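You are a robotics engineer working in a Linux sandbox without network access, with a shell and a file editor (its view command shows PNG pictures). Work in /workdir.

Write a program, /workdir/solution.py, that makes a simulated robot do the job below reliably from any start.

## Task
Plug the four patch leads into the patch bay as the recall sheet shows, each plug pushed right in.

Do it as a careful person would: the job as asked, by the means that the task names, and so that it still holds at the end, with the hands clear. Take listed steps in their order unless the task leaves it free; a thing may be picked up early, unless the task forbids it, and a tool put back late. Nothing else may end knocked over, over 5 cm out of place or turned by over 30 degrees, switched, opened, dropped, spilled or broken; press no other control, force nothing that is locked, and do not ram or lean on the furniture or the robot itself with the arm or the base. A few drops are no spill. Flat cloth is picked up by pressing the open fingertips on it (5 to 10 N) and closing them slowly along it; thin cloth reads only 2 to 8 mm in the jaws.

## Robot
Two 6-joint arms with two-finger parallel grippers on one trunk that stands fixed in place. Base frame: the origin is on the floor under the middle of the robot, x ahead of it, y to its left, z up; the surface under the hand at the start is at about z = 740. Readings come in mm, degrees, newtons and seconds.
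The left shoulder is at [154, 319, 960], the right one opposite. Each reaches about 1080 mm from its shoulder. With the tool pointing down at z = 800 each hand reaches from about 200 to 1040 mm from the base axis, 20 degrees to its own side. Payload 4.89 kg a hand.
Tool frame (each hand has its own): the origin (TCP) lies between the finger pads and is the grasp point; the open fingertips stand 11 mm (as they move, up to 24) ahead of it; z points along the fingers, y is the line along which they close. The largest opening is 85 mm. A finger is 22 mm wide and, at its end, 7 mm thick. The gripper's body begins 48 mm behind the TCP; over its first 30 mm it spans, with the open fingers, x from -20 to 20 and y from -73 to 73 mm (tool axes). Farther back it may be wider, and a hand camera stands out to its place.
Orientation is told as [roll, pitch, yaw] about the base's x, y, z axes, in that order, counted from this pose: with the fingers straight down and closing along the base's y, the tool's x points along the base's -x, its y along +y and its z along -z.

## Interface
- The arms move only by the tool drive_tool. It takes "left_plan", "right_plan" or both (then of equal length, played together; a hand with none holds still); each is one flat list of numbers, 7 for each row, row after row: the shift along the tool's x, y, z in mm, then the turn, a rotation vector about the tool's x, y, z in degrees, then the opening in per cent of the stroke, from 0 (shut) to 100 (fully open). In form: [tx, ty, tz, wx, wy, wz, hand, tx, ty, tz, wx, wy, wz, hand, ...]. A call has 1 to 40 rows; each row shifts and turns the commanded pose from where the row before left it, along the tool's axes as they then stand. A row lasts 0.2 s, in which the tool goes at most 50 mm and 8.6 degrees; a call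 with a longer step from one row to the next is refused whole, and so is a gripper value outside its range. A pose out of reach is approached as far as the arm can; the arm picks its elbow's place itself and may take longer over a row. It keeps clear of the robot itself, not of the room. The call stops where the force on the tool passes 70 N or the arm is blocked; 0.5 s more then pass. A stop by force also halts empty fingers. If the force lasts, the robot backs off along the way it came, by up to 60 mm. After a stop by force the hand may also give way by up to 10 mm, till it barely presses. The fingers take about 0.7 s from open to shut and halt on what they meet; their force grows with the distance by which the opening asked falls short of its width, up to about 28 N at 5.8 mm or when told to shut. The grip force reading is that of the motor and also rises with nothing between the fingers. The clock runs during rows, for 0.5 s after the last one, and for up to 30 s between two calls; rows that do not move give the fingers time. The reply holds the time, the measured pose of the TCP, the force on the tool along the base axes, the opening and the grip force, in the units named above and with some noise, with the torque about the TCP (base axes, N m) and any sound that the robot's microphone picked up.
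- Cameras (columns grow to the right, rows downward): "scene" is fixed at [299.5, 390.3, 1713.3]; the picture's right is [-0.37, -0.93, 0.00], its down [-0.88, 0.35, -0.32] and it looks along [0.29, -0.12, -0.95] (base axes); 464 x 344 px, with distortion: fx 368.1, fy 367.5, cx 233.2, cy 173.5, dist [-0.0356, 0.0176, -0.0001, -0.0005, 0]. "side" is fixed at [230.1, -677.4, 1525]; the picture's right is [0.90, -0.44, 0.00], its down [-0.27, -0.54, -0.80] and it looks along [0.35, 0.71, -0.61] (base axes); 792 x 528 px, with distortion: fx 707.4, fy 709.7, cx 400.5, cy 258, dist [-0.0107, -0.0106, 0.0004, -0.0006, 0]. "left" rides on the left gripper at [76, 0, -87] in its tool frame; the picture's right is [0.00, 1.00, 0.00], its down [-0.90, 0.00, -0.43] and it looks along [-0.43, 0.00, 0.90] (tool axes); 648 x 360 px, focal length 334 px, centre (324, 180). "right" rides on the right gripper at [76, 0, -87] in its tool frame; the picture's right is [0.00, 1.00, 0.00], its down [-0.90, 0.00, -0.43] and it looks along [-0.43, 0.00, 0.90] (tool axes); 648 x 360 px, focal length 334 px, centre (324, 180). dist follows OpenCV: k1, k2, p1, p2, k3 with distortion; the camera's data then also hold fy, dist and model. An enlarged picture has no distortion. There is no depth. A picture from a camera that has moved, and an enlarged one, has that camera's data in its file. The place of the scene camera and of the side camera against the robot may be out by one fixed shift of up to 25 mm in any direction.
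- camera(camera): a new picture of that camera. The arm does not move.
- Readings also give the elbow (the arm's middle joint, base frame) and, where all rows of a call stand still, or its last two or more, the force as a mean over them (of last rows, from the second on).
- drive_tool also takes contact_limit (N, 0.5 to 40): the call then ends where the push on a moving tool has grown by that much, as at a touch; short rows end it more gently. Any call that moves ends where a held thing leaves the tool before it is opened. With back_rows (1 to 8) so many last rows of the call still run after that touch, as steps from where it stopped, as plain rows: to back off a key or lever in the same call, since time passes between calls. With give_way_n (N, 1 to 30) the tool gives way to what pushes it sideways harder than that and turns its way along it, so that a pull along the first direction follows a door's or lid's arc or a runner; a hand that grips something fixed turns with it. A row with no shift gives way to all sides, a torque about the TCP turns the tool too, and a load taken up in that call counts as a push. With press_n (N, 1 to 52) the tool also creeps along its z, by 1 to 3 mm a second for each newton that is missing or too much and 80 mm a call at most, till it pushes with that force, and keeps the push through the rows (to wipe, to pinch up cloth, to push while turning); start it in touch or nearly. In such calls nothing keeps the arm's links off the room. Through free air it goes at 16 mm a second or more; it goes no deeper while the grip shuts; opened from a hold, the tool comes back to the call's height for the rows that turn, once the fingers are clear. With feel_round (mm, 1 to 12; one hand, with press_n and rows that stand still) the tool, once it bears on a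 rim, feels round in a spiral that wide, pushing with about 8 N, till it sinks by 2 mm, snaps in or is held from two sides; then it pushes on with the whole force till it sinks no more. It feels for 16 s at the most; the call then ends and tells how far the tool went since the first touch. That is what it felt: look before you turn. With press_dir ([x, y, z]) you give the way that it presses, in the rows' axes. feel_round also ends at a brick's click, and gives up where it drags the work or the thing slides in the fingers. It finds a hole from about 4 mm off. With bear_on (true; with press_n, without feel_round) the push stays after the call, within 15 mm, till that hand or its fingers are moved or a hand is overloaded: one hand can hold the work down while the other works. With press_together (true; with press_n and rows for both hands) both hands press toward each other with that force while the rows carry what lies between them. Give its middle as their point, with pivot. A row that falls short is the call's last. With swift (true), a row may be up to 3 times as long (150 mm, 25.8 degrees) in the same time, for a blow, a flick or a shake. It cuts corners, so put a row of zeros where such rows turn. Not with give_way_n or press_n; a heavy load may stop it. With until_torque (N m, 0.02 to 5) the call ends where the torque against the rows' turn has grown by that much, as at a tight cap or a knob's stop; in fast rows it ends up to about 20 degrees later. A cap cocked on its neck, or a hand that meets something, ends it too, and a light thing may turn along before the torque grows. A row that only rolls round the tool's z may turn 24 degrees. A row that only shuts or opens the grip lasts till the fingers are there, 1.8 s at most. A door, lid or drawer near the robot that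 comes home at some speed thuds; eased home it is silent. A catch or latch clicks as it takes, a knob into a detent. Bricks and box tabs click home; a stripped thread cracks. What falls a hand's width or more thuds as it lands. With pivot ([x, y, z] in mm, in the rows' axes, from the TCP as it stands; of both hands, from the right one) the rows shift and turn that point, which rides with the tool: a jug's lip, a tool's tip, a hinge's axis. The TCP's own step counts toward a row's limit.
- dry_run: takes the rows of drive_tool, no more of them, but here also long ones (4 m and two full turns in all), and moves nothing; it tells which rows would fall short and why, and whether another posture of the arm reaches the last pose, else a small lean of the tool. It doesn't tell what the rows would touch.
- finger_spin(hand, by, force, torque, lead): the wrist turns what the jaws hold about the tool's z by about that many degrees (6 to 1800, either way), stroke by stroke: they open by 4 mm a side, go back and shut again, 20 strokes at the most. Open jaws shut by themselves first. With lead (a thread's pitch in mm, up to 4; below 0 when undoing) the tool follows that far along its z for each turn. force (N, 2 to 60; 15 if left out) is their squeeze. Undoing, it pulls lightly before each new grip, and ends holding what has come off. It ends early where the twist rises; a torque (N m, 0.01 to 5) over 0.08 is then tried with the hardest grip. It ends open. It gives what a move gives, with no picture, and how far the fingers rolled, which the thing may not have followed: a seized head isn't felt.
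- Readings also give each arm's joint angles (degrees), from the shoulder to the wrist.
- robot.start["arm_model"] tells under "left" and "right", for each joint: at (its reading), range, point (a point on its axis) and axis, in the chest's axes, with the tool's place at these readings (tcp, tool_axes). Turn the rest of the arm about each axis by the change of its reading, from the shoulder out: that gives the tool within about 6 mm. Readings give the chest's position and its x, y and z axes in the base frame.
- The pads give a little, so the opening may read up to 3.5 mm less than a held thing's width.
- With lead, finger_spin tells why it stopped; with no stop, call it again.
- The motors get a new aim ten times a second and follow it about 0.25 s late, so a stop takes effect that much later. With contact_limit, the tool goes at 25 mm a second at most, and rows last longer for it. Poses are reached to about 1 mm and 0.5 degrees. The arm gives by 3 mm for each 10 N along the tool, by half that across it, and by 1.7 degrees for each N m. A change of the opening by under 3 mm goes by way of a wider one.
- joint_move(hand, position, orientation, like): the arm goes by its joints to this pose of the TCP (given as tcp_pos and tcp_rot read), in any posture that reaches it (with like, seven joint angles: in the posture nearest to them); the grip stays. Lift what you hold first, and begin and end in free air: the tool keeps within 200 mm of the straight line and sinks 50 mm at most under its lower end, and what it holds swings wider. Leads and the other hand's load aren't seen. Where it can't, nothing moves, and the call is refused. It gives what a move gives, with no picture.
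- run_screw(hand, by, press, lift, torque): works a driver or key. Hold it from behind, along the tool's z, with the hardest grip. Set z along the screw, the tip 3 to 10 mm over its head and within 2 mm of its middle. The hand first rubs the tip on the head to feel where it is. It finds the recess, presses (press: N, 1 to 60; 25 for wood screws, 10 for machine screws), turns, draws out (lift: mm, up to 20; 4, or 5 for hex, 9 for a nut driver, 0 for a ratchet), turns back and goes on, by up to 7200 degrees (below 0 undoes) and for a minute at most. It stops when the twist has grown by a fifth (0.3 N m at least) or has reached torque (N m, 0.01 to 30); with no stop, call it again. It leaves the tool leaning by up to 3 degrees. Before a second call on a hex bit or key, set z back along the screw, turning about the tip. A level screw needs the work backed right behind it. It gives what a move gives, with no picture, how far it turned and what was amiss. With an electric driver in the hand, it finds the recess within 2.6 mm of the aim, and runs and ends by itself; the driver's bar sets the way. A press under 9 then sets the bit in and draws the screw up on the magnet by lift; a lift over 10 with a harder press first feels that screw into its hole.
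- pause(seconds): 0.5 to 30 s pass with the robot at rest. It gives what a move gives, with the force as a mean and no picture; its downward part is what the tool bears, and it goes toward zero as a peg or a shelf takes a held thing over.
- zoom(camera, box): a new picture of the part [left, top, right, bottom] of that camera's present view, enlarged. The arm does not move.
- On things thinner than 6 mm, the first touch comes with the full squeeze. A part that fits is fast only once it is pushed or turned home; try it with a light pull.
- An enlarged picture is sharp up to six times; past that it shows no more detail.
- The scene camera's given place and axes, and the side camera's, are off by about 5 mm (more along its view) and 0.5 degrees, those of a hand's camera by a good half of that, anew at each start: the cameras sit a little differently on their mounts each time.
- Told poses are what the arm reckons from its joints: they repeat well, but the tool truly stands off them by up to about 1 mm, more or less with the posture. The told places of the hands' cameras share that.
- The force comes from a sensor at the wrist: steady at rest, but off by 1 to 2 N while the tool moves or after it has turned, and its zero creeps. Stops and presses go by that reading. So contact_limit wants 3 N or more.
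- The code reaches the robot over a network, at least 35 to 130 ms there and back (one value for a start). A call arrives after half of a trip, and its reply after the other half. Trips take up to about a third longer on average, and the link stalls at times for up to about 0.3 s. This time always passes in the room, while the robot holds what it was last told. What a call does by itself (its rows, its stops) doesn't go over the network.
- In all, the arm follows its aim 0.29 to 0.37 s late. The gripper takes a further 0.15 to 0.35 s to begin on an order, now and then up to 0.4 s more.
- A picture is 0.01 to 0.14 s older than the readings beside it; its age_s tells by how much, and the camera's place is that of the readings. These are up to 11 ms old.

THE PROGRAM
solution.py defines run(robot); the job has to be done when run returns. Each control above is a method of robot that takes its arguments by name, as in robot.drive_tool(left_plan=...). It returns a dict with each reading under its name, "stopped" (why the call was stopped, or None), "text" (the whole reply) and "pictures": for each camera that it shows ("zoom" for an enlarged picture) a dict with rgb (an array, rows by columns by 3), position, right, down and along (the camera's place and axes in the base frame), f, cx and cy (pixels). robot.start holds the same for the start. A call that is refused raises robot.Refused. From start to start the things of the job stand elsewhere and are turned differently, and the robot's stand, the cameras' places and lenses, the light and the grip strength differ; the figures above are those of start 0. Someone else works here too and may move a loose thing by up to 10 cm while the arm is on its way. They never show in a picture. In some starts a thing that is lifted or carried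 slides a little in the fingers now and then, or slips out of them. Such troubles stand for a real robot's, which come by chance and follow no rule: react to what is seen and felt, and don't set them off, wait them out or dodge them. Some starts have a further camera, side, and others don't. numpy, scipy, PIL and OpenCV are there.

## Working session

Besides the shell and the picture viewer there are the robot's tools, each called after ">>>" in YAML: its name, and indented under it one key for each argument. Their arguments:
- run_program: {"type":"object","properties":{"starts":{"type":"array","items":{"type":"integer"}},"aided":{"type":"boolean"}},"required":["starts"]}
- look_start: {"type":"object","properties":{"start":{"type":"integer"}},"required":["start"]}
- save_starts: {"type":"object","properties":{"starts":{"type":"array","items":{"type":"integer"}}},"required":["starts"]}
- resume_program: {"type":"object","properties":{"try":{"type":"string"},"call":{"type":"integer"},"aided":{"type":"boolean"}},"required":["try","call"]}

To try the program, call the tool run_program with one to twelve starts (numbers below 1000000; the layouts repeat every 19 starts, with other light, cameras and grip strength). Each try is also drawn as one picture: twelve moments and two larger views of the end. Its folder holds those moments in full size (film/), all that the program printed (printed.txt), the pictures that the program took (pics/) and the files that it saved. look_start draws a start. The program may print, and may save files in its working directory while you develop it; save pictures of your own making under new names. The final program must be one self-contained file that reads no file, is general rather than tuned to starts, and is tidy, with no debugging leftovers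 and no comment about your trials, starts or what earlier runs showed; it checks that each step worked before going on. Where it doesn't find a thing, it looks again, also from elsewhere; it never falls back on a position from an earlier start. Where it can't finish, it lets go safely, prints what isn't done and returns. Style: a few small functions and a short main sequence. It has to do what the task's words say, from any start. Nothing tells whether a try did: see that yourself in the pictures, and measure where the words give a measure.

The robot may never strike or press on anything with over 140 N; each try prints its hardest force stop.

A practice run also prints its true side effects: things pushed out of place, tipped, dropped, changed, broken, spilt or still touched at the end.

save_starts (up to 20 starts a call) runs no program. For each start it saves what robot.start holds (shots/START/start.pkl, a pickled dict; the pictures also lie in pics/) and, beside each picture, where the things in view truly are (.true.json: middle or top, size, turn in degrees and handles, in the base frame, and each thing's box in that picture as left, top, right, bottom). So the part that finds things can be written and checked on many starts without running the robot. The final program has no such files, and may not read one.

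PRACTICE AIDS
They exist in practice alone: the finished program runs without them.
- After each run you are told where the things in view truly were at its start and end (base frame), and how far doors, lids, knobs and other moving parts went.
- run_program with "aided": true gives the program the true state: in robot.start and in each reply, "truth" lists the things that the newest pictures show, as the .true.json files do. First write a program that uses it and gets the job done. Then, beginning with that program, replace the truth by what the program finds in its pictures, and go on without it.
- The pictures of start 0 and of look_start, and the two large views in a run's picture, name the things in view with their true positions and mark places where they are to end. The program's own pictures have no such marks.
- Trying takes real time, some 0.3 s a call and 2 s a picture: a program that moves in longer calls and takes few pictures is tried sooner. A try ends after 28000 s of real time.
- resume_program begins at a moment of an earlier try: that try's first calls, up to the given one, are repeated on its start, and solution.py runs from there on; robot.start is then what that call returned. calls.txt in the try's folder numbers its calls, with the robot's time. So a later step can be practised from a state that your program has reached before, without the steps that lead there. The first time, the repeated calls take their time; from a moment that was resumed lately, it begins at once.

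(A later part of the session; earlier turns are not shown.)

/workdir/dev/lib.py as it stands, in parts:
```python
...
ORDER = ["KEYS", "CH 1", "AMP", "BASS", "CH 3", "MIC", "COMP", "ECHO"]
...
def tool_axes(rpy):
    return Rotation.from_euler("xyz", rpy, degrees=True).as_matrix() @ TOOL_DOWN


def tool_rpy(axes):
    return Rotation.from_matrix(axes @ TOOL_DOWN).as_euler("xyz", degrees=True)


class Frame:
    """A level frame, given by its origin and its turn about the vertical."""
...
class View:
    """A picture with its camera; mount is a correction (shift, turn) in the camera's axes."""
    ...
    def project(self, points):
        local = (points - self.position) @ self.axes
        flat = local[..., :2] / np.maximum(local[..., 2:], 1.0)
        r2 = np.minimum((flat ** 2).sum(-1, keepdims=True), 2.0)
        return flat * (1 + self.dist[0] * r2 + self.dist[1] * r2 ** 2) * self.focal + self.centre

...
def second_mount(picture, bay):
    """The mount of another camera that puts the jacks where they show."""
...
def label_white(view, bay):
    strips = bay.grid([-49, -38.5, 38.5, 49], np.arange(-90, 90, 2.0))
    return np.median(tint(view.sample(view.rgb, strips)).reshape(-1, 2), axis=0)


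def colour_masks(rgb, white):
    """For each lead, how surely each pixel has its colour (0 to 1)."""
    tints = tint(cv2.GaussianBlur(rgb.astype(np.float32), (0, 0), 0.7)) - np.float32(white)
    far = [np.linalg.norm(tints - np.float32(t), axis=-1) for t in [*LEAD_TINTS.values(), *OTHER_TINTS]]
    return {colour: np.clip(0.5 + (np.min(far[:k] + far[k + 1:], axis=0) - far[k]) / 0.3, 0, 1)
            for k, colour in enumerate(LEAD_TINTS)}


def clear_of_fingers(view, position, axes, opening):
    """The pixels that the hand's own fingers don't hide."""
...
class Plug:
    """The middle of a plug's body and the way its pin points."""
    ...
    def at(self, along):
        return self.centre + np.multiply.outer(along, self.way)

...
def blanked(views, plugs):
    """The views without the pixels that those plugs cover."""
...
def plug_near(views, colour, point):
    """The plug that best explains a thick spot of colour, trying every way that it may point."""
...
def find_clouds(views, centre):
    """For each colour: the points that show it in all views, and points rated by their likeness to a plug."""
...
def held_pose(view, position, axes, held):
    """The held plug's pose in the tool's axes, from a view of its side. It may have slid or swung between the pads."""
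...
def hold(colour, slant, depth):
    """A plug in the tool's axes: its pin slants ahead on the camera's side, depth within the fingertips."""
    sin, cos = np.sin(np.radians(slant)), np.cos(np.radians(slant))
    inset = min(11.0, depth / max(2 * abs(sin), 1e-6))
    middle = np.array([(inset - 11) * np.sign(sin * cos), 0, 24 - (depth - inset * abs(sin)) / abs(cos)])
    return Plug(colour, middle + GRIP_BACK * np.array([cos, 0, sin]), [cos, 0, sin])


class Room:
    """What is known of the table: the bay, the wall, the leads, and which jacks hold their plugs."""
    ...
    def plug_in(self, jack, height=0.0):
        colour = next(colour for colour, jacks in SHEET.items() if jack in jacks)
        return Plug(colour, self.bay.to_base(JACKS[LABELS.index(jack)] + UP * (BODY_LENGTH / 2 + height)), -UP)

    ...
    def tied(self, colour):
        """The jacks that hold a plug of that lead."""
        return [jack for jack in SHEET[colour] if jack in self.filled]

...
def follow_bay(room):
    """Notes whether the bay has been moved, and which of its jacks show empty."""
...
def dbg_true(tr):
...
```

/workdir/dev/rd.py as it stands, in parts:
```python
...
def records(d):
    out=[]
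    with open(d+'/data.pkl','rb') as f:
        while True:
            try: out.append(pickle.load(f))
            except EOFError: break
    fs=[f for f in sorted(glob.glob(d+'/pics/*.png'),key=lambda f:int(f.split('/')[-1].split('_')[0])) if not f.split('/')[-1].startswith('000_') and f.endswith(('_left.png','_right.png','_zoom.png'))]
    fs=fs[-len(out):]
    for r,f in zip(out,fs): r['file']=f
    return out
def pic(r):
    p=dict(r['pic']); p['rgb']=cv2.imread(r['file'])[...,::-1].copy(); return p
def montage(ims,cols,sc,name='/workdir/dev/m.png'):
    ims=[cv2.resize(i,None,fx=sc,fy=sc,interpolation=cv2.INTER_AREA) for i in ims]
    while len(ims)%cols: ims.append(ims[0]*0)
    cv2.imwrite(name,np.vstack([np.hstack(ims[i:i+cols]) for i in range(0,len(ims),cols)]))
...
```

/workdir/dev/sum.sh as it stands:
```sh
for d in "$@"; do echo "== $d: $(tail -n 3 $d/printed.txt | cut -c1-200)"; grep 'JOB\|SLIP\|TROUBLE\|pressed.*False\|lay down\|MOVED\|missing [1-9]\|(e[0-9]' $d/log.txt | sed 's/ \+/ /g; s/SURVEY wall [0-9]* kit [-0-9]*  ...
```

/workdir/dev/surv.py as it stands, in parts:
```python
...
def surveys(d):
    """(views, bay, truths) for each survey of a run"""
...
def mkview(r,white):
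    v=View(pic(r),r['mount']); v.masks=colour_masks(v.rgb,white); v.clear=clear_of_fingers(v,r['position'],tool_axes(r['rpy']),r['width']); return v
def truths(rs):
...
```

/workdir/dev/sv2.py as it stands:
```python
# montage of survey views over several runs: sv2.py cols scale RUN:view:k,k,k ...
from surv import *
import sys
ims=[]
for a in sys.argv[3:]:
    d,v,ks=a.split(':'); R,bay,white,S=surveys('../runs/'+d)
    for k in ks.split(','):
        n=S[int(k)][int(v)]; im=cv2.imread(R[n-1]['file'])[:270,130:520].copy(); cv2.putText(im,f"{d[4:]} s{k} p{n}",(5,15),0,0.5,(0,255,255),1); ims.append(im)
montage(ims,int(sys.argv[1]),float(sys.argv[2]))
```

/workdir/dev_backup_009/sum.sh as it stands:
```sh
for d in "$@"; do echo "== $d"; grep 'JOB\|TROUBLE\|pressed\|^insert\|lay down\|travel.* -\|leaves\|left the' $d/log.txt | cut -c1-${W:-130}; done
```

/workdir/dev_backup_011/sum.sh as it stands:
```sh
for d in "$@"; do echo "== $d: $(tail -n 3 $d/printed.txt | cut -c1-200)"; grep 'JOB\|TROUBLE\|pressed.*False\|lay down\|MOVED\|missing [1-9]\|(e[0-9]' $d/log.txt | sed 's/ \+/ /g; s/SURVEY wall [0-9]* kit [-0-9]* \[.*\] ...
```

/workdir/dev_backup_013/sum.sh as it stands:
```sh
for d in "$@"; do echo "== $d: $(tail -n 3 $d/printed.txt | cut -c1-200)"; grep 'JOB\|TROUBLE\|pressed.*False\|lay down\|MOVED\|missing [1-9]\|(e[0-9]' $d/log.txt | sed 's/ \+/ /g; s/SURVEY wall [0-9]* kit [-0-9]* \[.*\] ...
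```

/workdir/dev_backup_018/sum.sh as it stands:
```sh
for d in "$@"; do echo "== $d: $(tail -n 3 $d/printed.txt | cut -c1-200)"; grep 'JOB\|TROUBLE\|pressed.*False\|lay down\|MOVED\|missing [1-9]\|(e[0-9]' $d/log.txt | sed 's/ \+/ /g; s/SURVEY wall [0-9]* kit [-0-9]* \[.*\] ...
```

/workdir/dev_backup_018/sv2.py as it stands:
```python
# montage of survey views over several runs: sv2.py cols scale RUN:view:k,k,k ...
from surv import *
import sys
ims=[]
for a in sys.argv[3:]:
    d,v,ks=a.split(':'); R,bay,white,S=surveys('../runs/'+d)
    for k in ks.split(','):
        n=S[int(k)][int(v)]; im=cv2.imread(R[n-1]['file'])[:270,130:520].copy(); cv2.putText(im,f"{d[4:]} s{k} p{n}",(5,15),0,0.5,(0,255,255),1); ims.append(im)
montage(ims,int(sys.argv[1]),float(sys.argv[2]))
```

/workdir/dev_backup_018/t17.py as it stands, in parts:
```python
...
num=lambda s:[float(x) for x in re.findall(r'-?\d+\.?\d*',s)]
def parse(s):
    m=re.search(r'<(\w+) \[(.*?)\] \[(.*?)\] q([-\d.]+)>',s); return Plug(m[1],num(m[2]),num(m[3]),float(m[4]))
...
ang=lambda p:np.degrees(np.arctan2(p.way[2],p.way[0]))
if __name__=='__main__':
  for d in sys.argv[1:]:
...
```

```bash
cd /workdir/dev; cat > t22.py <<'E'
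from surv import *
import lib,sys
lib.dbg=lambda *a: None
for a in sys.argv[1:]:
    d,k,col=a.split(':'); R,bay,white,S=surveys('../runs/'+d); views=[mkview(R[n-1],white) for n in S[int(k)]]
    L=[l for l in open('../runs/'+d+'/log.txt') if l.startswith('SURVEY')][int(k)]
    room=Room(bay); room.views=views; room.filled={j for j in ORDER if "'"+j+"'" in L}; follow_bay(room); known=[room.plug_in(j) for j in room.tied(col)]
    clouds,spots=find_clouds(views,bay.origin); pts,rating=spots[col]; done=[np.zeros(3)]
    print(a,S[int(k)],known,[p for p in truths([R[n-1] for n in S[int(k)]]) if p.colour==col])
    for i in range(4):
        rating=np.where(cKDTree(done).query(pts)[0]>14,rating,0); done.append(pts[rating.argmax()]); print('   ',round(rating.max(),1),plug_near(views,col,done[-1]),plug_near(blanked(views,known),col,done[-1]))
E
python3 t22.py 018_start14:12:green 014_start6:4:red; python3 sv2.py 4 0.95 018_start14:0:12 018_start14:1:12 018_start14:2:12 018_start14:3:12 014_start6:0:4 014_start6:1:4 014_start6:2:4 014_start6:3:4
```

```text
018_start14:12:green [85, 86, 87, 88] [<green [837.4  63.3 804.8] [  -0.   -0. -100.] q1.00>] [<green [791.  124.7 828. ] [-32.   3. -95.] q1.00>, <green [837.   63.  804.5] [  -0.   -0. -100.] q-1.00>]
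    5.7 <green [836.8  63.5 805.9] [ 13.  -7. -99.] q0.94> <green [838.5  62.8 804.4] [ 25.  -9. -96.] q0.00>
    5.2 <green [836.7  63.6 806. ] [ 13.  -7. -99.] q0.95> <green [837.6  63.1 805.5] [ 18.  -7. -98.] q0.00>
    4.8 <green [786.2 126.8 815.8] [ 24. -15. -96.] q0.91> <green [786.2 126.8 815.8] [ 24. -15. -96.] q0.91>
    4.3 <green [836.7  63.6 806. ] [ 13.  -7. -99.] q0.94> <green [838.3  62.9 804.5] [ 25. -10. -96.] q0.00>
014_start6:4:red [37, 38, 39, 40] [] [<red [635.  381.3 754.5] [-95.  18. -27.] q1.00>, <red [611.5 367.  749.4] [-90.  42. -15.] q1.00>]
    6.6 <red [635.8 379.5 754.3] [-95.  16. -26.] q0.99> <red [635.8 379.5 754.3] [-95.  16. -26.] q0.99>
    5.5 <red [635.9 379.5 754.5] [-95.  16. -25.] q0.99> <red [635.9 379.5 754.5] [-95.  16. -25.] q0.99>
    5.3 <red [635.6 379.5 754.2] [-95.  16. -26.] q0.99> <red [635.6 379.5 754.2] [-95.  16. -26.] q0.99>
    4.6 <red [755.3  -7.1 761.7] [  -1. -100.    1.] q0.42> <red [755.3  -7.1 761.7] [  -1. -100.    1.] q0.42>
```

View /workdir/dev/m.png

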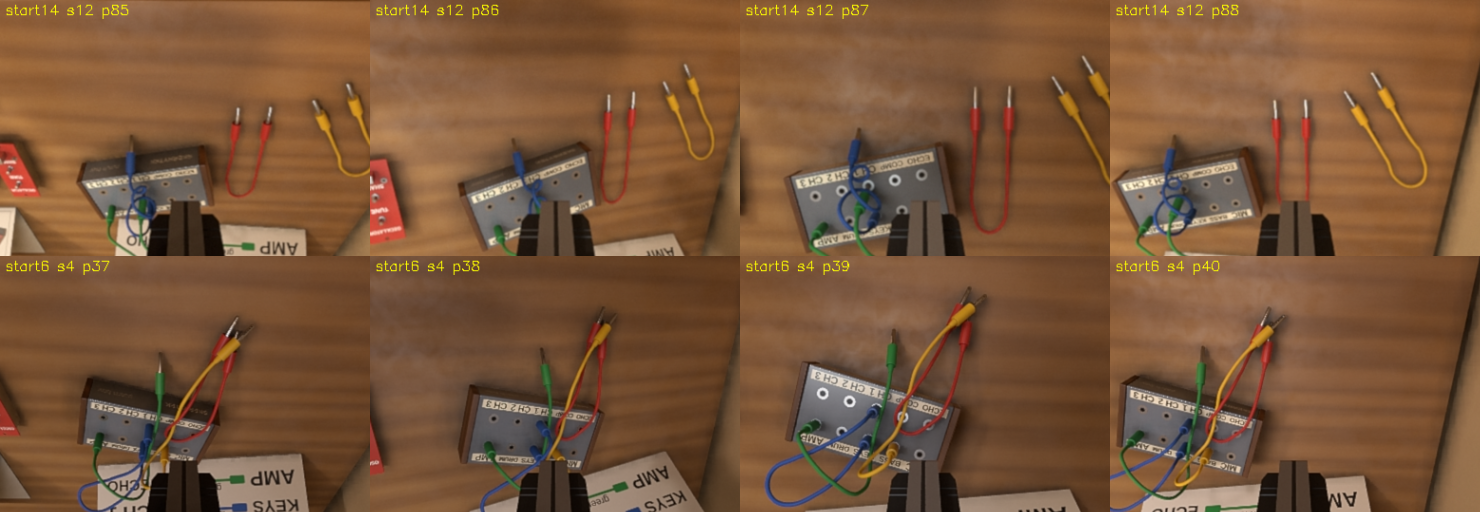

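>>> run_program:
  starts: [1,2,4,8,9]
  aided: true

```text
start 1: the program ran to its end; ended at 678 s after 254 calls; force stops 0; side effects: none; picture: runs/020_start1/film.png
truly, at the start (base frame, mm): red patch lead middle [680.0, 480.0, 744.0]; red plug middle [596.0, 402.0, 747.0], turned -84.0 degrees; red plug middle [571.0, 443.0, 747.0], turned -107.0 degrees; yellow patch lead middle [750.0, 571.0, 744.0]; yellow plug middle [640.0, 537.0, 747.0], turned -112.0 degrees; yellow plug middle [636.0, 585.0, 747.0], turned 110.0 degrees; blue patch lead middle [591.0, 255.0, 744.0]; blue plug middle [639.0, 150.0, 747.0], turned -147.0 degrees; blue plug middle [593.0, 139.0, 747.0], turned -8.0 degrees; green patch lead middle [527.0, 209.0, 744.0]; green plug middle [539.0, 94.0, 747.0], turned -19.0 degrees; green plug middle [492.0, 100.0, 747.0], turned -20.0 degrees; thumb nut middle [525.0, 0.0, 747.0], turned 90.0 degrees; slider cap middle [590.0, 0.0, 747.0], turned -90.0 degrees; knob middle [525.0, -55.0, 748.0], turned -90.0 degrees; thumb nut middle [590.0, -55.0, 747.0], turned 90.0 degrees
truly, at the end (base frame, mm): red patch lead middle [790.0, 264.0, 894.0]; red plug middle [737.0, 270.0, 796.0], turned 22.0 degrees; red plug middle [782.0, 305.0, 796.0], turned -28.0 degrees; yellow patch lead middle [785.0, 201.0, 897.0]; yellow plug middle [733.0, 159.0, 796.0], turned 21.0 degrees; yellow plug middle [781.0, 268.0, 796.0], turned -39.0 degrees; blue patch lead middle [792.0, 210.0, 888.0]; blue plug middle [736.0, 233.0, 796.0], turned 25.0 degrees; blue plug middle [779.0, 231.0, 796.0], turned 0.0 degrees; green patch lead middle [786.0, 234.0, 894.0]; green plug middle [776.0, 157.0, 796.0], turned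 1.0 degrees; green plug middle [738.0, 307.0, 796.0], turned -29.0 degrees; synth case middle [720.0, -265.0, 770.0], turned -90.0 degrees; knob middle [590.0, -110.0, 748.0], turned -90.0 degrees; envelope module middle [720.0, -85.0, 763.0], turned -90.0 degrees; power board middle [585.0, -265.0, 747.0], turned -88.0 degrees
All four leads are plugged in.

start 2: the program ran to its end; ended at 941 s after 347 calls; force stops 0; side effects: none; picture: runs/020_start2/film.png
truly, at the start (base frame, mm): red patch lead middle [880.0, 326.0, 744.0]; red plug middle [783.0, 277.0, 747.0], turned -105.0 degrees; red plug middle [775.0, 324.0, 747.0], turned 110.0 degrees; yellow patch lead middle [739.0, 359.0, 744.0]; yellow plug middle [621.0, 358.0, 747.0], turned -117.0 degrees; yellow plug middle [638.0, 403.0, 747.0], turned 77.0 degrees; blue patch lead middle [663.0, 183.0, 744.0]; blue plug middle [688.0, 71.0, 747.0], turned -130.0 degrees; blue plug middle [639.0, 71.0, 747.0], turned -48.0 degrees; green patch lead middle [572.0, 169.0, 744.0]; green plug middle [602.0, 58.0, 747.0], turned -44.0 degrees; green plug middle [554.0, 55.0, 747.0], turned -44.0 degrees; thumb nut middle [575.0, -100.0, 747.0], turned 90.0 degrees; slider cap middle [640.0, -100.0, 747.0], turned -90.0 degrees; knob middle [575.0, -155.0, 748.0], turned -90.0 degrees; thumb nut middle [640.0, -155.0, 747.0], turned 90.0 degrees
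truly, at the end (base frame, mm): red patch lead middle [793.0, 212.0, 862.0]; red plug middle [758.0, 156.0, 796.0], turned 95.0 degrees; red plug middle [798.0, 198.0, 796.0], turned 18.0 degrees; yellow patch lead middle [817.0, 95.0, 883.0]; yellow plug middle [771.0, 46.0, 796.0], turned -27.0 degrees; yellow plug middle [802.0, 161.0, 796.0], turned -34.0 degrees; blue patch lead middle [821.0, 103.0, 888.0]; blue plug middle [763.0, 119.0, 796.0], turned 34.0 degrees; blue plug middle [806.0, 124.0, 796.0], turned 9.0 degrees; green patch lead middle [806.0, 118.0, 888.0]; green plug middle [815.0, 51.0, 796.0], turned 9.0 degrees; green plug middle [754.0, 192.0, 796.0], turned -1.0 degrees; knob middle [640.0, -210.0, 748.0], turned -90.0 degrees; synth case middle [770.0, -365.0, 770.0], turned -90.0 degrees; power board middle [635.0, -365.0, 747.0], turned -88.0 degrees; envelope module middle [770.0, -185.0, 763.0], turned -90.0 degrees
All four leads are plugged in.

start 4: the program ran to its end; ended at 755 s after 279 calls; force stops 0; side effects: none; picture: runs/020_start4/film.png
truly, at the start (base frame, mm): red patch lead middle [784.0, 304.0, 744.0]; red plug middle [668.0, 301.0, 747.0], turned -127.0 degrees; red plug middle [677.0, 348.0, 747.0], turned -140.0 degrees; yellow patch lead middle [857.0, 428.0, 744.0]; yellow plug middle [743.0, 441.0, 747.0], turned -136.0 degrees; yellow plug middle [758.0, 487.0, 747.0], turned 86.0 degrees; blue patch lead middle [716.0, 130.0, 744.0]; blue plug middle [717.0, 15.0, 747.0], turned -157.0 degrees; blue plug middle [670.0, 25.0, 747.0], turned -46.0 degrees; green patch lead middle [609.0, 140.0, 744.0]; green plug middle [598.0, 25.0, 747.0], turned -65.0 degrees; green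 plug middle [553.0, 39.0, 747.0], turned -65.0 degrees; thumb nut middle [575.0, -100.0, 747.0], turned 90.0 degrees; knob middle [575.0, -155.0, 748.0], turned -90.0 degrees; slider cap middle [640.0, -100.0, 747.0], turned -90.0 degrees; thumb nut middle [640.0, -155.0, 747.0], turned 90.0 degrees
truly, at the end (base frame, mm): red patch lead middle [871.0, 188.0, 879.0]; red plug middle [802.0, 191.0, 796.0], turned 35.0 degrees; red plug middle [851.0, 221.0, 796.0], turned -14.0 degrees; yellow patch lead middle [825.0, 145.0, 842.0]; yellow plug middle [787.0, 80.0, 796.0], turned 141.0 degrees; yellow plug middle [846.0, 185.0, 796.0], turned -37.0 degrees; blue patch lead middle [854.0, 112.0, 871.0]; blue plug middle [797.0, 154.0, 796.0], turned 19.0 degrees; blue plug middle [841.0, 148.0, 796.0], turned -6.0 degrees; green patch lead middle [857.0, 146.0, 869.0]; green plug middle [831.0, 75.0, 796.0], turned -8.0 degrees; green plug middle [807.0, 227.0, 796.0], turned -31.0 degrees; envelope module middle [770.0, -185.0, 763.0], turned -90.0 degrees; knob middle [640.0, -210.0, 748.0], turned -90.0 degrees; synth case middle [770.0, -365.0, 770.0], turned -90.0 degrees; thumb nut middle [575.0, -210.0, 747.0], turned 90.0 degrees
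All four leads are plugged in.

start 8: the program ran to its end; ended at 771 s after 275 calls; force stops 0; side effects: none; picture: runs/020_start8/film.png
truly, at the start (base frame, mm): red patch lead middle [850.0, 426.0, 744.0]; red plug middle [754.0, 362.0, 747.0], turned -78.0 degrees; red plug middle [736.0, 407.0, 747.0], turned -112.0 degrees; yellow patch lead middle [924.0, 513.0, 744.0]; yellow plug middle [809.0, 519.0, 747.0], turned -140.0 degrees; yellow plug middle [821.0, 566.0, 747.0], turned 92.0 degrees; blue patch lead middle [767.0, 293.0, 744.0]; blue plug middle [781.0, 178.0, 747.0], turned -156.0 degrees; blue plug middle [733.0, 183.0, 747.0], turned 7.0 degrees; green patch lead middle [728.0, 149.0, 744.0]; green plug middle [735.0, 34.0, 747.0], turned -73.0 degrees; green plug middle [687.0, 41.0, 747.0], turned -52.0 degrees; thumb nut middle [675.0, -50.0, 747.0], turned 90.0 degrees; knob middle [675.0, -105.0, 748.0], turned -90.0 degrees; slider cap middle [740.0, -50.0, 747.0], turned -90.0 degrees; thumb nut middle [675.0, -160.0, 747.0], turned 90.0 degrees
truly, at the end (base frame, mm): red patch lead middle [940.0, 223.0, 874.0]; red plug middle [892.0, 243.0, 796.0], turned 67.0 degrees; red plug middle [934.0, 282.0, 796.0], turned 7.0 degrees; yellow patch lead middle [940.0, 187.0, 901.0]; yellow plug middle [898.0, 132.0, 796.0], turned 32.0 degrees; yellow plug middle [936.0, 245.0, 796.0], turned -24.0 degrees; blue patch lead middle [953.0, 214.0, 894.0]; blue plug middle [938.0, 208.0, 796.0], turned -3.0 degrees; blue plug middle [895.0, 206.0, 796.0], turned -26.0 degrees; green patch lead middle [944.0, 197.0, 865.0]; green plug middle [942.0, 134.0, 796.0], turned 8.0 degrees; green plug middle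 [890.0, 280.0, 796.0], turned -35.0 degrees; envelope module middle [870.0, -135.0, 763.0], turned -90.0 degrees; knob middle [740.0, -160.0, 748.0], turned -90.0 degrees; synth case middle [870.0, -315.0, 770.0], turned -90.0 degrees; thumb nut middle [740.0, -105.0, 747.0], turned 90.0 degrees
All four leads are plugged in.

start 9: the program ran to its end; ended at 917 s after 344 calls; force stops 0; side effects: none; picture: runs/020_start9/film.png
truly, at the start (base frame, mm): red patch lead middle [840.0, 335.0, 744.0]; red plug middle [728.0, 309.0, 747.0], turned -110.0 degrees; red plug middle [727.0, 356.0, 747.0], turned -154.0 degrees; yellow patch lead middle [921.0, 448.0, 744.0]; yellow plug middle [806.0, 437.0, 747.0], turned -124.0 degrees; yellow plug middle [812.0, 484.0, 747.0], turned 98.0 degrees; blue patch lead middle [686.0, 254.0, 744.0]; blue plug middle [740.0, 153.0, 747.0], turned -95.0 degrees; blue plug middle [695.0, 139.0, 747.0], turned -160.0 degrees; green patch lead middle [673.0, 130.0, 744.0]; green plug middle [708.0, 18.0, 747.0], turned -22.0 degrees; green plug middle [661.0, 30.0, 747.0], turned -174.0 degrees; thumb nut middle [625.0, -100.0, 747.0], turned 90.0 degrees; knob middle [625.0, -155.0, 748.0], turned -90.0 degrees; slider cap middle [690.0, -100.0, 747.0], turned -90.0 degrees; thumb nut middle [690.0, -155.0, 747.0], turned 90.0 degrees
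truly, at the end (base frame, mm): red patch lead middle [886.0, 178.0, 887.0]; red plug middle [827.0, 177.0, 796.0], turned 18.0 degrees; red plug middle [866.0, 219.0, 796.0], turned -6.0 degrees; yellow patch lead middle [873.0, 129.0, 889.0]; yellow plug middle [871.0, 182.0, 796.0], turned -34.0 degrees; yellow plug middle [841.0, 67.0, 796.0], turned -54.0 degrees; blue patch lead middle [876.0, 134.0, 901.0]; blue plug middle [875.0, 145.0, 796.0], turned 9.0 degrees; blue plug middle [832.0, 140.0, 796.0], turned -20.0 degrees; green patch lead middle [863.0, 163.0, 893.0]; green plug middle [885.0, 72.0, 796.0], turned 9.0 degrees; green plug middle [823.0, 213.0, 796.0], turned 0.0 degrees; envelope module middle [820.0, -185.0, 763.0], turned -90.0 degrees; synth case middle [820.0, -365.0, 770.0], turned -90.0 degrees; thumb nut middle [690.0, -155.0, 747.0], turned 90.0 degrees; power board middle [685.0, -365.0, 747.0], turned -88.0 degrees
All four leads are plugged in.
```

```bash
cd /workdir/dev; W=110 sh sum.sh ../runs/020*; cat ../runs/020*/log.txt | grep '^held\|^SLIP' | python3 -c "
import sys,re,numpy as np
A=[]
for l in sys.stdin:
    x=[float(v) for v in re.findall(r'-?\d+\.?\d*',l)]
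    if len(x)==10: A.append(x)
    if len(x)==10 and (abs(x[7])>2.5 or abs(x[8])>2.5 or x[5]<0.55): print(l.strip())
A=np.array(A); print(len(A),A[:,5:].mean(0).round(2),A[:,5:].std(0).round(2))"
```

```text
== ../runs/020_start1: All four leads are plugged in.
JOB KEYS <blue [590.1 149.6 747. ] [ 19. -98. 0.] q0.98> (45, 0, 0, 6.3) True False 0.8
JOB CH 1 <blue [677.7 185.4 768.4] [-77. 26. -59.] q0.99> (45, 0, -8, 8.5) True False 0.6
JOB AMP <green [539.9 104.4 747. ] [-13. -99. 0.] q1.00> (55, 0, 0, 6.3) True False 1.1
JOB BASS <yellow [647.2 584.1 747. ] [-100. -4. -0.] q0.90> (45, -30, 0, 6.3) True False 8.6
SLIP 39 az -42 pitch -2.0 tip 1.9 7.8 q0.98 | err 1.7 -2.7 -2.3 y -1.9
SLIP 42 az -42 pitch 2.2 tip -2.6 -5.7 q0.85 | err 0.4 -0.8 4.1 y -2.3
JOB CH 3 <yellow [673.7 269.5 766.4] [-58. 62. -53.] q0.94> (45, -15, -8, 8.5) True False 1.1
JOB MIC <red [580.8 448.7 747. ] [-86. -51. -0.] q0.99> (22, 0, 0, 6.3) True False 2.2
BAY MOVED [760.8 229.4 788.6] -2.0795774827573914 -> [756.2 231.9 790. ] -2.188261237769119
JOB COMP <red [665.3 322.1 762.8] [-69. 56. -45.] q1.00> (45, 0, -8, 8.5) True False 0.4
JOB ECHO <green [674.9 222.3 767.5] [-78. -27. -56.] q1.00> (35, 0, 8, 8.5) True False 1.0
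== ../runs/020_start2: All four leads are plugged in.
JOB KEYS <blue [638.9 80.9 747. ] [ 2. -100. -0.] q0.94> (45, 0, 0, 6.3) True False 1.0
JOB CH 1 <blue [712.9 61.9 769.1] [-79. 13. -61.] q0.97> (45, 0, -8, 8.5) True False 0.7
JOB AMP <green [600.6 68. 747. ] [ 5. -100. 0.] q1.00> (55, 0, 0, 6.3) True False 1.2
JOB BASS <yellow [647.6 397.1 747. ] [-94. 35. -0.] q0.90> (35, 0, 0, 6.3) True False 4.6
JOB CH 3 <yellow [708.1 177.7 769. ] [-49. 64. -59.] q0.93> (55, 30, -45, 8.5) True False 4.3
TROUBLE the plug didn't come up with the fingers
JOB CH 3 <yellow [707.4 178.9 768.7] [-50. 64. -58.] q0.93> (35, 0, -70, 6.3) True False 4.6
JOB MIC <red [786.4 326.3 747. ] [-98. -18. 0.] q0.96> (22, 0, 0, 6.3) True False 1.4
SLIP 64 az 7 pitch -47.7 tip 20.2 12.9 q0.59 
TROUBLE missed
TROUBLE missed
TROUBLE no entry
SLIP 67 az 7 pitch 48.0 tip -23.5 6.9 q0.86 | err 1.7 -1.9 -0.1 y -1.8
lay down at <red [599.5 47. 747. ] [ 0. -100. 0.] q1.00>
JOB MIC <red [603.7 55.5 747. ] [ -4. -100. -0.] q0.98> (45, 0, 0, 6.3) True False 0.9
JOB ECHO <green [707.5 105.1 768.7] [-72. -36. -60.] q1.00> (35, 0, 25, 8.5) True False 0.6
JOB COMP <red [761.5 245.3 768. ] [-81. 14. -57.] q0.99> (45, 0, -8, 14.0) False True 11.6
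lay down at <red [670.3 108.6 767.5] [-79. -9. -60.] q1.00>
JOB COMP <red [833.3 250.2 766.1] [-42. 74. -53.] q0.89> (22, -30, 25, 6.3) True False 4.2
SLIP 95 az 6 pitch -7.9 tip 5.7 5.5 q0.83 | err -0.5 0.5 -0.2 y 0.5
lay down at <red [670.3 108.6 767.5] [-79. -9. -60.] q1.00>
JOB COMP <red [681.2 239.8 767.8] [-60. 56. -57.] q1.00> (45, 0, -8, 8.5) True False 0.3
== ../runs/020_start4: All four leads are plugged in.
JOB KEYS <blue [671.7 35. 747. ] [-20. -98. -0.] q0.99> (35, 0, 0, 6.3) True False 1.5
JOB CH 1 <blue [735.4 108.8 768.7] [-73. 33. -59.] q1.00> (35, 0, -8, 8.5) True False 0.7
JOB AMP <green [601.5 34.7 747. ] [-30. -95. 0.] q1.00> (45, 0, 0, 6.3) True False 0.9
JOB BASS <yellow [769.5 482. 747. ] [-93. 38. -0.] q0.94> (35, -30, 0, 6.3) False False 12.1
lay down at <yellow [613.7 75.3 747. ] [ 0. -100. 0.] q1.00>
JOB BASS <yellow [619. 79.9 747. ] [ 8. -100. 0.] q0.99> (55, 0, 0, 6.3) True False 1.5
SLIP 46 az -28 pitch -1.7 tip 4.0 -10.5 q0.54 
JOB CH 3 <yellow [682.7 155.2 760.7] [-93. 3. -38.] q0.92> (45, 0, 0, 8.5) True False 0.4
JOB MIC <red [682.2 321.7 747. ] [-100. 4. -0.] q0.98> (45, 0, 0, 6.3) True False 2.0
SLIP 62 az -8 pitch -3.5 tip 3.4 4.2 q0.89 | err -1.7 1.1 -1.2 y 0.0
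JOB COMP <red [746.9 195.5 769. ] [-76. 24. -60.] q1.00> (35, 0, -8, 8.5) True False 1.8
SLIP 72 az -8 pitch 0.0 tip -6.8 0.4 q0.94 | err -1.5 1.1 -0.9 y 0.4
JOB ECHO <green [742.4 165.7 768.7] [-80. -9. -60.] q1.00> (35, 0, 8, 8.5) True False 0.8
== ../runs/020_start8: All four leads are plugged in.
JOB KEYS <blue [782. 189.9 747. ] [ -9. -100. -0.] q0.99> (35, 0, 0, 6.3) True False 1.5
JOB CH 1 <blue [836. 266. 768.] [-79. -22. -58.] q0.99> (45, 0, 8, 8.5) True False 0.6
JOB AMP <green [735.9 45.7 747. ] [-17. -99. 0.] q1.00> (55, 0, 0, 6.3) True False 2.0
JOB BASS <yellow [821.8 516.3 747. ] [-95. 32. -0.] q0.90> (35, 0, -8, 4.0) False False 12.2
lay down at <yellow [711.4 307.5 747. ] [ 0. 100. 0.] q1.00>
JOB BASS <yellow [816.2 37.2 747. ] [ 76. -65. 0.] q0.97> (45, 0, 0, 6.3) True False 1.0
JOB CH 3 <yellow [826. 243.8 765.2] [-61. 64. -46.] q0.97> (45, 0, -25, 8.5) True False 0.7
SLIP 55 az 3 pitch 13.8 tip -19.9 -10.9 q0.37 | err -13.5 20.0 11.0 y -0.6
JOB MIC <red [747.7 411.7 747. ] [-93. -36. 0.] q0.99> (45, -15, 0, 6.3) True False 2.0
JOB COMP <red [789.6 232.3 758.5] [-92. -14. -36.] q0.98> (45, 0, 0, 8.5) True False 0.1
JOB ECHO <green [839.8 173.8 768.1] [-80. -17. -58.] q0.99> (35, 0, 8, 8.5) True False 0.6
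== ../runs/020_start9: All four leads are plugged in.
JOB KEYS <blue [736.5 162.1 747. ] [ 27. -96. 0.] q0.99> (45, 0, 0, 6.3) True False 1.0
JOB CH 1 <blue [770.5 182.1 767.9] [-74. -34. -58.] q0.99> (35, 0, 8, 8.5) True False 0.8
JOB AMP <green [708.8 27.9 747. ] [-25. -97. 0.] q1.00> (55, 0, 0, 6.3) True False 1.6
JOB BASS <yellow [819.3 433.8 747. ] [-99. 16. -0.] q0.90> (22, 0, -8, 4.0) False False 12.2
lay down at <yellow [648.2 242.1 747. ] [ 0. 100. 0.] q1.00>
JOB BASS <yellow [652.7 239.4 747. ] [19. 98. 0.] q0.97> (55, 0, 0, 6.3) True False 10.6
  seen r99 r97 y89(e24) g100 missing 0
JOB CH 3 <yellow [862.7 267.3 777.3] [-78. 29. -55.] q0.89> (-30, 0, 0, 14.0) False True 10.5
lay down at <yellow [734.2 167.7 767.3] [-79. -10. -60.] q1.00>
JOB CH 3 <yellow [777.3 151.1 768.8] [-54. -60. -59.] q0.98> (35, -30, 25, 8.5) True False 2.6
TROUBLE the plug didn't come up with the fingers
JOB CH 3 <yellow [775.7 149.9 768.3] [-60. -55. -58.] q0.96> (35, 0, 45, 8.5) True False 1.5
SLIP 64 az 7 pitch -4.4 tip 5.0 -13.0 q0.67 | err 4.0 -5.3 12.7 y 0.5
TROUBLE missed
TROUBLE missed
TROUBLE no entry
SLIP 67 az 7 pitch 4.2 tip -3.7 13.9 q0.86 | err -0.5 0.0 -0.1 y -1.0
lay down at <yellow [744. 88.3 767.3] [-79. -10. -60.] q1.00>
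JOB CH 3 <yellow [773.1 168.5 768.4] [-62. -53. -59.] q0.95> (55, 0, 25, 8.5) True False 3.4
JOB MIC <red [738.1 355.3 747. ] [-100. 0. -0.] q0.99> (45, 0, 0, 6.3) True False 1.0
SLIP 84 az -3 pitch 0.3 tip 0.1 7.0 q0.40 
JOB COMP <red [738.8 214.4 762.8] [-88. 13. -46.] q0.98> (45, 0, 8, 8.5) True False 0.6
JOB ECHO <green [799.7 21.9 767.5] [-34. -77. -54.] q0.99> (45, -15, 45, 8.5) True False 1.0
held 21 az -2 pitch -0.5 tip 1.0 1.1 q0.77 | err 1.1 -2.6 -1.5 y -0.3
SLIP 39 az -42 pitch -2.0 tip 1.9 7.8 q0.98 | err 1.7 -2.7 -2.3 y -1.9
SLIP 42 az -42 pitch 2.2 tip -2.6 -5.7 q0.85 | err 0.4 -0.8 4.1 y -2.3
SLIP 55 az 3 pitch 13.8 tip -19.9 -10.9 q0.37 | err -13.5 20.0 11.0 y -0.6
SLIP 64 az 7 pitch -4.4 tip 5.0 -13.0 q0.67 | err 4.0 -5.3 12.7 y 0.5
held 66 az 7 pitch 0.1 tip -0.1 -0.6 q0.68 | err 3.9 -5.2 13.3 y 0.5
71 [ 0.8   0.31 -0.46  0.01 -0.32] [0.1  1.95 2.74 2.73 0.86]
```

```bash
cd /workdir/dev; cat > t23.py <<'E'
from surv import *
import sys,time,lib
lib.dbg=lambda *a: None
from t17 import parse,ang,num
def cases(d,only=None):
    R=records(d); L=open(d+'/log.txt').read().split('\n')
    c=num([l for l in L if l.startswith('calib')][-1].split(']')[0]); bay=Frame(c[:3],c[3])
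    k=next(i for i,r in enumerate(R) if r['file'].endswith('right.png'))
    mount=second_mount(pic(R[k+1]),bay); w2=label_white(View(pic(R[k+1]),mount),bay)
    for i,l in enumerate(L):
        if l.startswith('SURVEY'): filled=[j for j in ORDER if "'"+j+"'" in l]
        if l.startswith('JOB') and 'push' not in l: jack=l[4:l.index('<')].strip(); st=num(re.search(r'\(.*\)',l)[0]); first=True
        if l.startswith('watch'):
            n=int(l.split()[1]); x=num(l[l.index('>'):]); pos,A=np.array(x[:3]),tool_axes(x[3:6]); width=x[6]
            if only and n not in only: continue
            v=View(pic(R[n-1]),mount); v.masks=colour_masks(v.rgb,w2); held=parse(l); nominal=hold(held.colour,st[0],st[3])
            v.fingers=clear_of_fingers(v,pos,A,width); v.clear=v.fingers|(v.masks[held.colour]>0.5)
            T=[Plug(p.colour,(p.centre-pos)@A,p.way@A) for p in dbg_true(R[n-1]['truth']) if p.colour==held.colour]
            T=[p for p in T if np.linalg.norm(p.centre-nominal.centre)<25]
            room=Room(bay); room.filled=set(filled)-{jack}
            yield dict(d=d,n=n,v=v,pos=pos,A=A,held=nominal,t=(T[0] if T else None),room=room,jack=jack,over=np.linalg.norm((pos-room.plug_in(jack).centre)[:2])<40)
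def show(c,s):
    v=c['v']; im=v.rgb[...,::-1].copy()
    cs,_=cv2.findContours(np.uint8(1-v.fingers),cv2.RETR_LIST,cv2.CHAIN_APPROX_NONE); cv2.drawContours(im,cs,-1,(255,255,0),1)
    for u in (-28.5,-15.5,15.5,44.5): cv2.circle(im,v.project(c['pos']+c['A']@s.at(u)).astype(int).tolist(),3,(255,255,255),-1)
    cv2.putText(im,c['d'][-2:]+':'+str(c['n']),(170,25),0,0.8,(0,255,255),2); return im[:,164:484]
if __name__=='__main__':
  ims=[]
  for a in sys.argv[1:]:
    d,ns=a.split(':')
    for c in cases('../runs/'+d,[int(n) for n in ns.split(',')]):
        s=held_pose(c['v'],c['pos'],c['A'],c['held']); ims.append(show(c,s))
  montage(ims,4,1.0)
E
python3 t23.py 020_start1:39,42 020_start2:64 020_start4:46,72 020_start8:55 020_start9:64,84
```

```text
(no output)
```

View /workdir/dev/m.png

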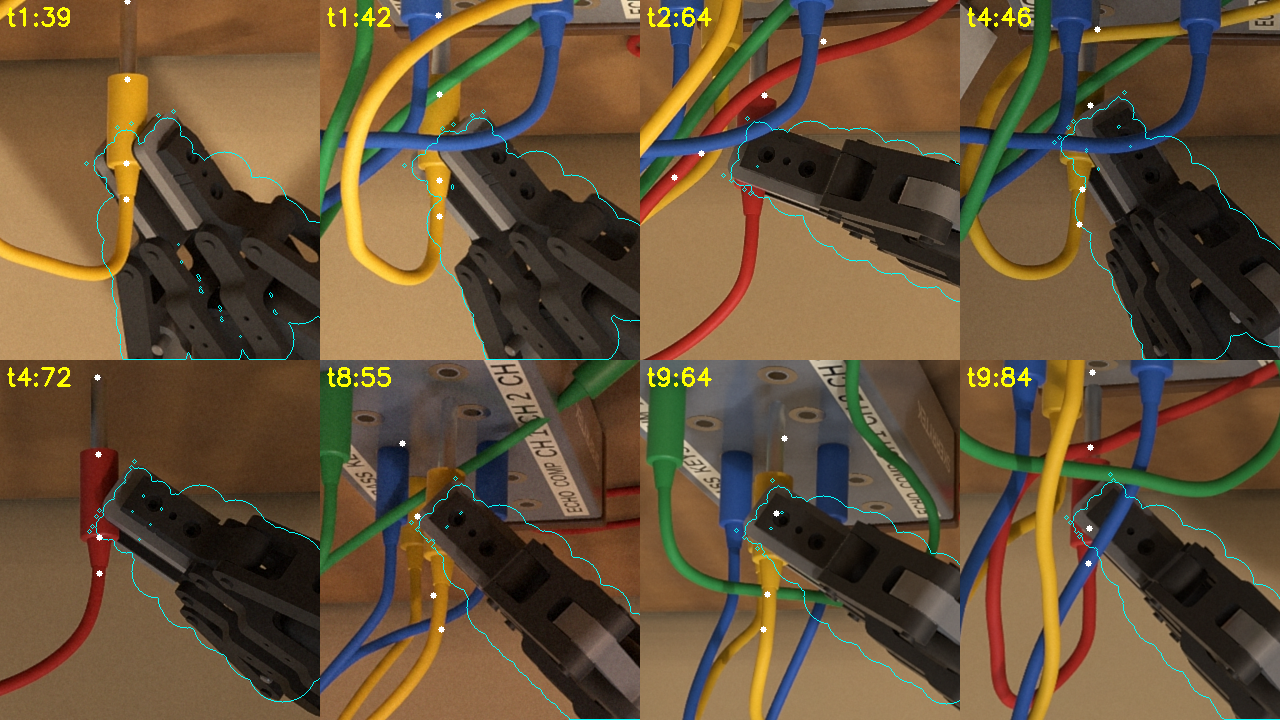

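```bash
cd /workdir/dev; cat > t25.py <<'E'
from t23 import *
A=[]
for d in sys.argv[1:]:
    for c in cases(d):
        if c['over'] or c['t'] is None: continue
        s=held_pose(c['v'],c['pos'],c['A'],c['held']); t,h=c['t'],c['held']; tw=np.cross([0,1,0],h.way)
        e,e0=t.at(44.5)-s.at(44.5),t.at(44.5)-h.at(44.5)
        A.append([ang(t)-ang(h),e0@tw,e0@h.way,ang(t)-ang(s),e@tw,e@h.way,e[1],s.quality])
        if np.abs(A[-1][4:6]).max()>2 or np.abs(A[-1][1:3]).max()>4 or s.quality<0.65: print(d[-7:],c['n'],c['jack'],round(ang(h)),round(tool_rpy(c['A'])[2]),np.array(A[-1]))
A=np.array(A); print(len(A),A.mean(0),A.std(0))
E
python3 t25.py ../runs/020*; grep -B12 -A3 "didn't come up" ../runs/020_start2/log.txt | cut -c1-200 | grep -v picture;  grep -B8 -A1 "didn't come up" ../runs/020_start9/log.txt | cut -c1-200 | grep -v picture; grep '^bay\|^aim\|MOVED' ../runs/020_start1/log.txt | cut -c1-60
```

```text
_start1 21 CH 1 45 -2 [ 0.6 -1.6 -0.4  1.1 -2.5 -1.3 -0.3  0.8]
_start1 39 BASS 45 -42 [-0.3 -0.6  5.5  1.7 -2.7 -2.1 -1.9  1. ]
_start1 49 CH 3 45 -2 [ 1.9 -2.1  1.4  0.4 -2.2 -1.8 -0.1  0.8]
_start2 95 COMP 22 6 [-8.5  6.9  4.4 -0.5  0.4 -0.2  0.5  0.8]
_start2 101 COMP 45 7 [ 2.1 -1.6  0.1  1.6 -2.   0.1 -0.3  0.8]
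_start4 62 MIC 45 -8 [-5.2  4.7  2.7 -1.6  1.  -1.3  0.   0.9]
_start4 72 COMP 35 -8 [-1.5 -5.7 -0.5 -1.5  1.2 -0.9  0.4  0.9]
_start4 73 COMP 35 -8 [-0.2 -7.2 -0.5  0.1 -0.7 -1.1  0.2  0.9]
38 [-0.9  0.   0.9  0.3 -0.6 -0.5 -0.2  0.9] [2.2 2.3 1.3 0.9 1.1 0.7 0.8 0.1]
SURVEY wall 578 kit -58 ['AMP', 'BASS', 'CH 1', 'KEYS'] [] r97 r95 y93 g100 missing 0
   loose [<red [794.4 278.5 746.6] [-98. -18.   5.] q0.97>, <red [786.5 325.8 746.6] [-98. -19.   7.] q0.95>, <yellow [708.1 177.7 769. ] [-49.  64. -59.] q0.93>, <green [708.5 102.1 768.9] [-69. -40.
  option <yellow [708.1 177.7 769. ] [-49.  64. -59.] q0.93> CH 3 (55, 30, -45, 8.5) True False 5.39
JOB CH 3 <yellow [708.1 177.7 769. ] [-49.  64. -59.] q0.93> (55, 30, -45, 8.5) True False 4.3
travel 0 62.4
   . 359.9 l [647.8 163.7 973.7] [11.5  0.4 -1. ] F [ 1.2 -2.7  0.2] w 38.9 0.0 []  
   . 366.8 l [647.6 164.  828.9] [11.5  0.4 -1. ] F [ 0.  -0.8  0.4] w 38.9 0.1 ['contact_limit']  
close look <yellow [708.1 177.7 769. ] [-49.  64. -59.] q0.93> -> <yellow [707.7 177.9 769.9] [-48.  63. -61.] q0.96> 1.0 true <yellow [708.7 178.2 768.8] [-50.  61. -61.] q1.00>
   . 370.4 l [697.9 170.8 793.3] [10.5  0.2 -1. ] F [-0.1  0.6 -0.2] w 38.9 0.2 ['contact_limit']  
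   . 371.7 l [704.9 171.3 790.7] [10.4 -0.7 -1.4] F [-0.1 -0.4  0.1] w 38.9 0.1 ['contact_limit']  
   . 373.4 l [704.7 172.  794.2] [11.3 -0.6 -1.8] F [-1.5  2.   8.2] w 19.2 44.9 []  
TROUBLE the plug didn't come up with the fingers
   . 374.4 l [704.5 173.  796.7] [11.6 -0.5 -2. ] F [-2.7  2.2  6.9] w 18.1 44.6 ['contact_limit'] stopped in row 2 (left hand): the force on the tool changed by as much as was asked; the commanded po
   . 376.4 l [704.6 172.9 796.4] [11.7 -0.5 -2.2] F [ 0.1 -0.2  0.5] w 24.4 0.1 []  
   . 379.7 l [704.7 161.1 852.9] [10.2 -0.8 -1.3] F [ 0.5  0.1 -0.7] w 24.4 0.0 ['contact_limit']  
travel 0 59.8
   . 499.8 l [727.9 144.8 968.4] [ 0.  -8.2 10. ] F [-0.4 -0.2  0.2] w 38.9 0.0 []  
   . 505.9 l [727.4 145.3 841.8] [ 0.  -8.1 10.5] F [ 0.3  0.  -0.3] w 38.9 0.0 ['contact_limit']  
close look <yellow [777.3 151.1 768.8] [-54. -60. -59.] q0.98> -> <yellow [777.  151.2 769.1] [-53. -60. -60.] q0.98> 0.99824965 true <yellow [778.3 151.6 767.6] [-56. -59. -59.] q1.00>
   . 509.5 l [768.5 152.5 796. ] [ 0.  -8.1 10.5] F [-0.2  0.   0. ] w 38.9 0.1 ['contact_limit']  
   . 510.8 l [774.1 153.6 790.8] [ 0.  -8.1 10.5] F [0.3 0.4 0.4] w 38.9 0.0 ['contact_limit']  
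   . 512.4 l [774.  152.  795.5] [ 0.  -8.  10.6] F [-3.4 -1.6  7.7] w 16.8 37.3 []  
TROUBLE the plug didn't come up with the fingers
   . 513.4 l [773.8 152.5 796.4] [-0.2 -8.  10.9] F [-2.5 -0.6  1.9] w 14.4 36.4 ['contact_limit'] stopped in row 1 (left hand): the force on the tool changed by as much as was asked; the commanded po
bay 0.77 [-1.1  0.2  1.4] -0.0 {'KEYS': 3, 'DRUM': 4, 'AMP':
aim [ 1.5 -0.   0. ] 9
bay 0.68 [-1.2  0.1  1.4] 0.0 {'DRUM': 4, 'AMP': 4, 'ECHO': 
aim [1.4 0.2 0. ] 9
bay 0.68 [-1.   0.   1.4] -0.0 {'DRUM': 4, 'AMP': 4, 'ECHO':
aim [0.9 0.  0. ] 6
bay 0.66 [-1.2  0.2  1.4] -0.0 {'DRUM': 4, 'ECHO': 4, 'COMP'
aim [ 1.2 -0.8  0. ] 5
bay 0.6 [-1.  -0.1  1.4] -0.1 {'MIC': 4, 'DRUM': 3, 'ECHO': 
aim [0.8 0.  0. ] 5
bay 0.6 [-1.   0.   1.4] -0.1 {'MIC': 4, 'DRUM': 3, 'ECHO': 
aim [ 3.6 -2.7  0. ] 3
BAY MOVED [760.8 229.4 788.6] -2.0795774827573914 -> [756.2 
bay 0.49 [0. 0. 0.] 0.0 {'DRUM': 2, 'ECHO': 4, 'CH 2': 4, 'C
aim [-0.4  0.5  0. ] 4
bay 0.47 [-0.  0.  0.] -0.1 {'DRUM': 3, 'ECHO': 4, 'CH 2': 4
aim [-0.9  0.5  0. ] 2
bay 0.47 [-0.   0.2  0. ] -0.4 {'DRUM': 4, 'CH 2': 4}
```

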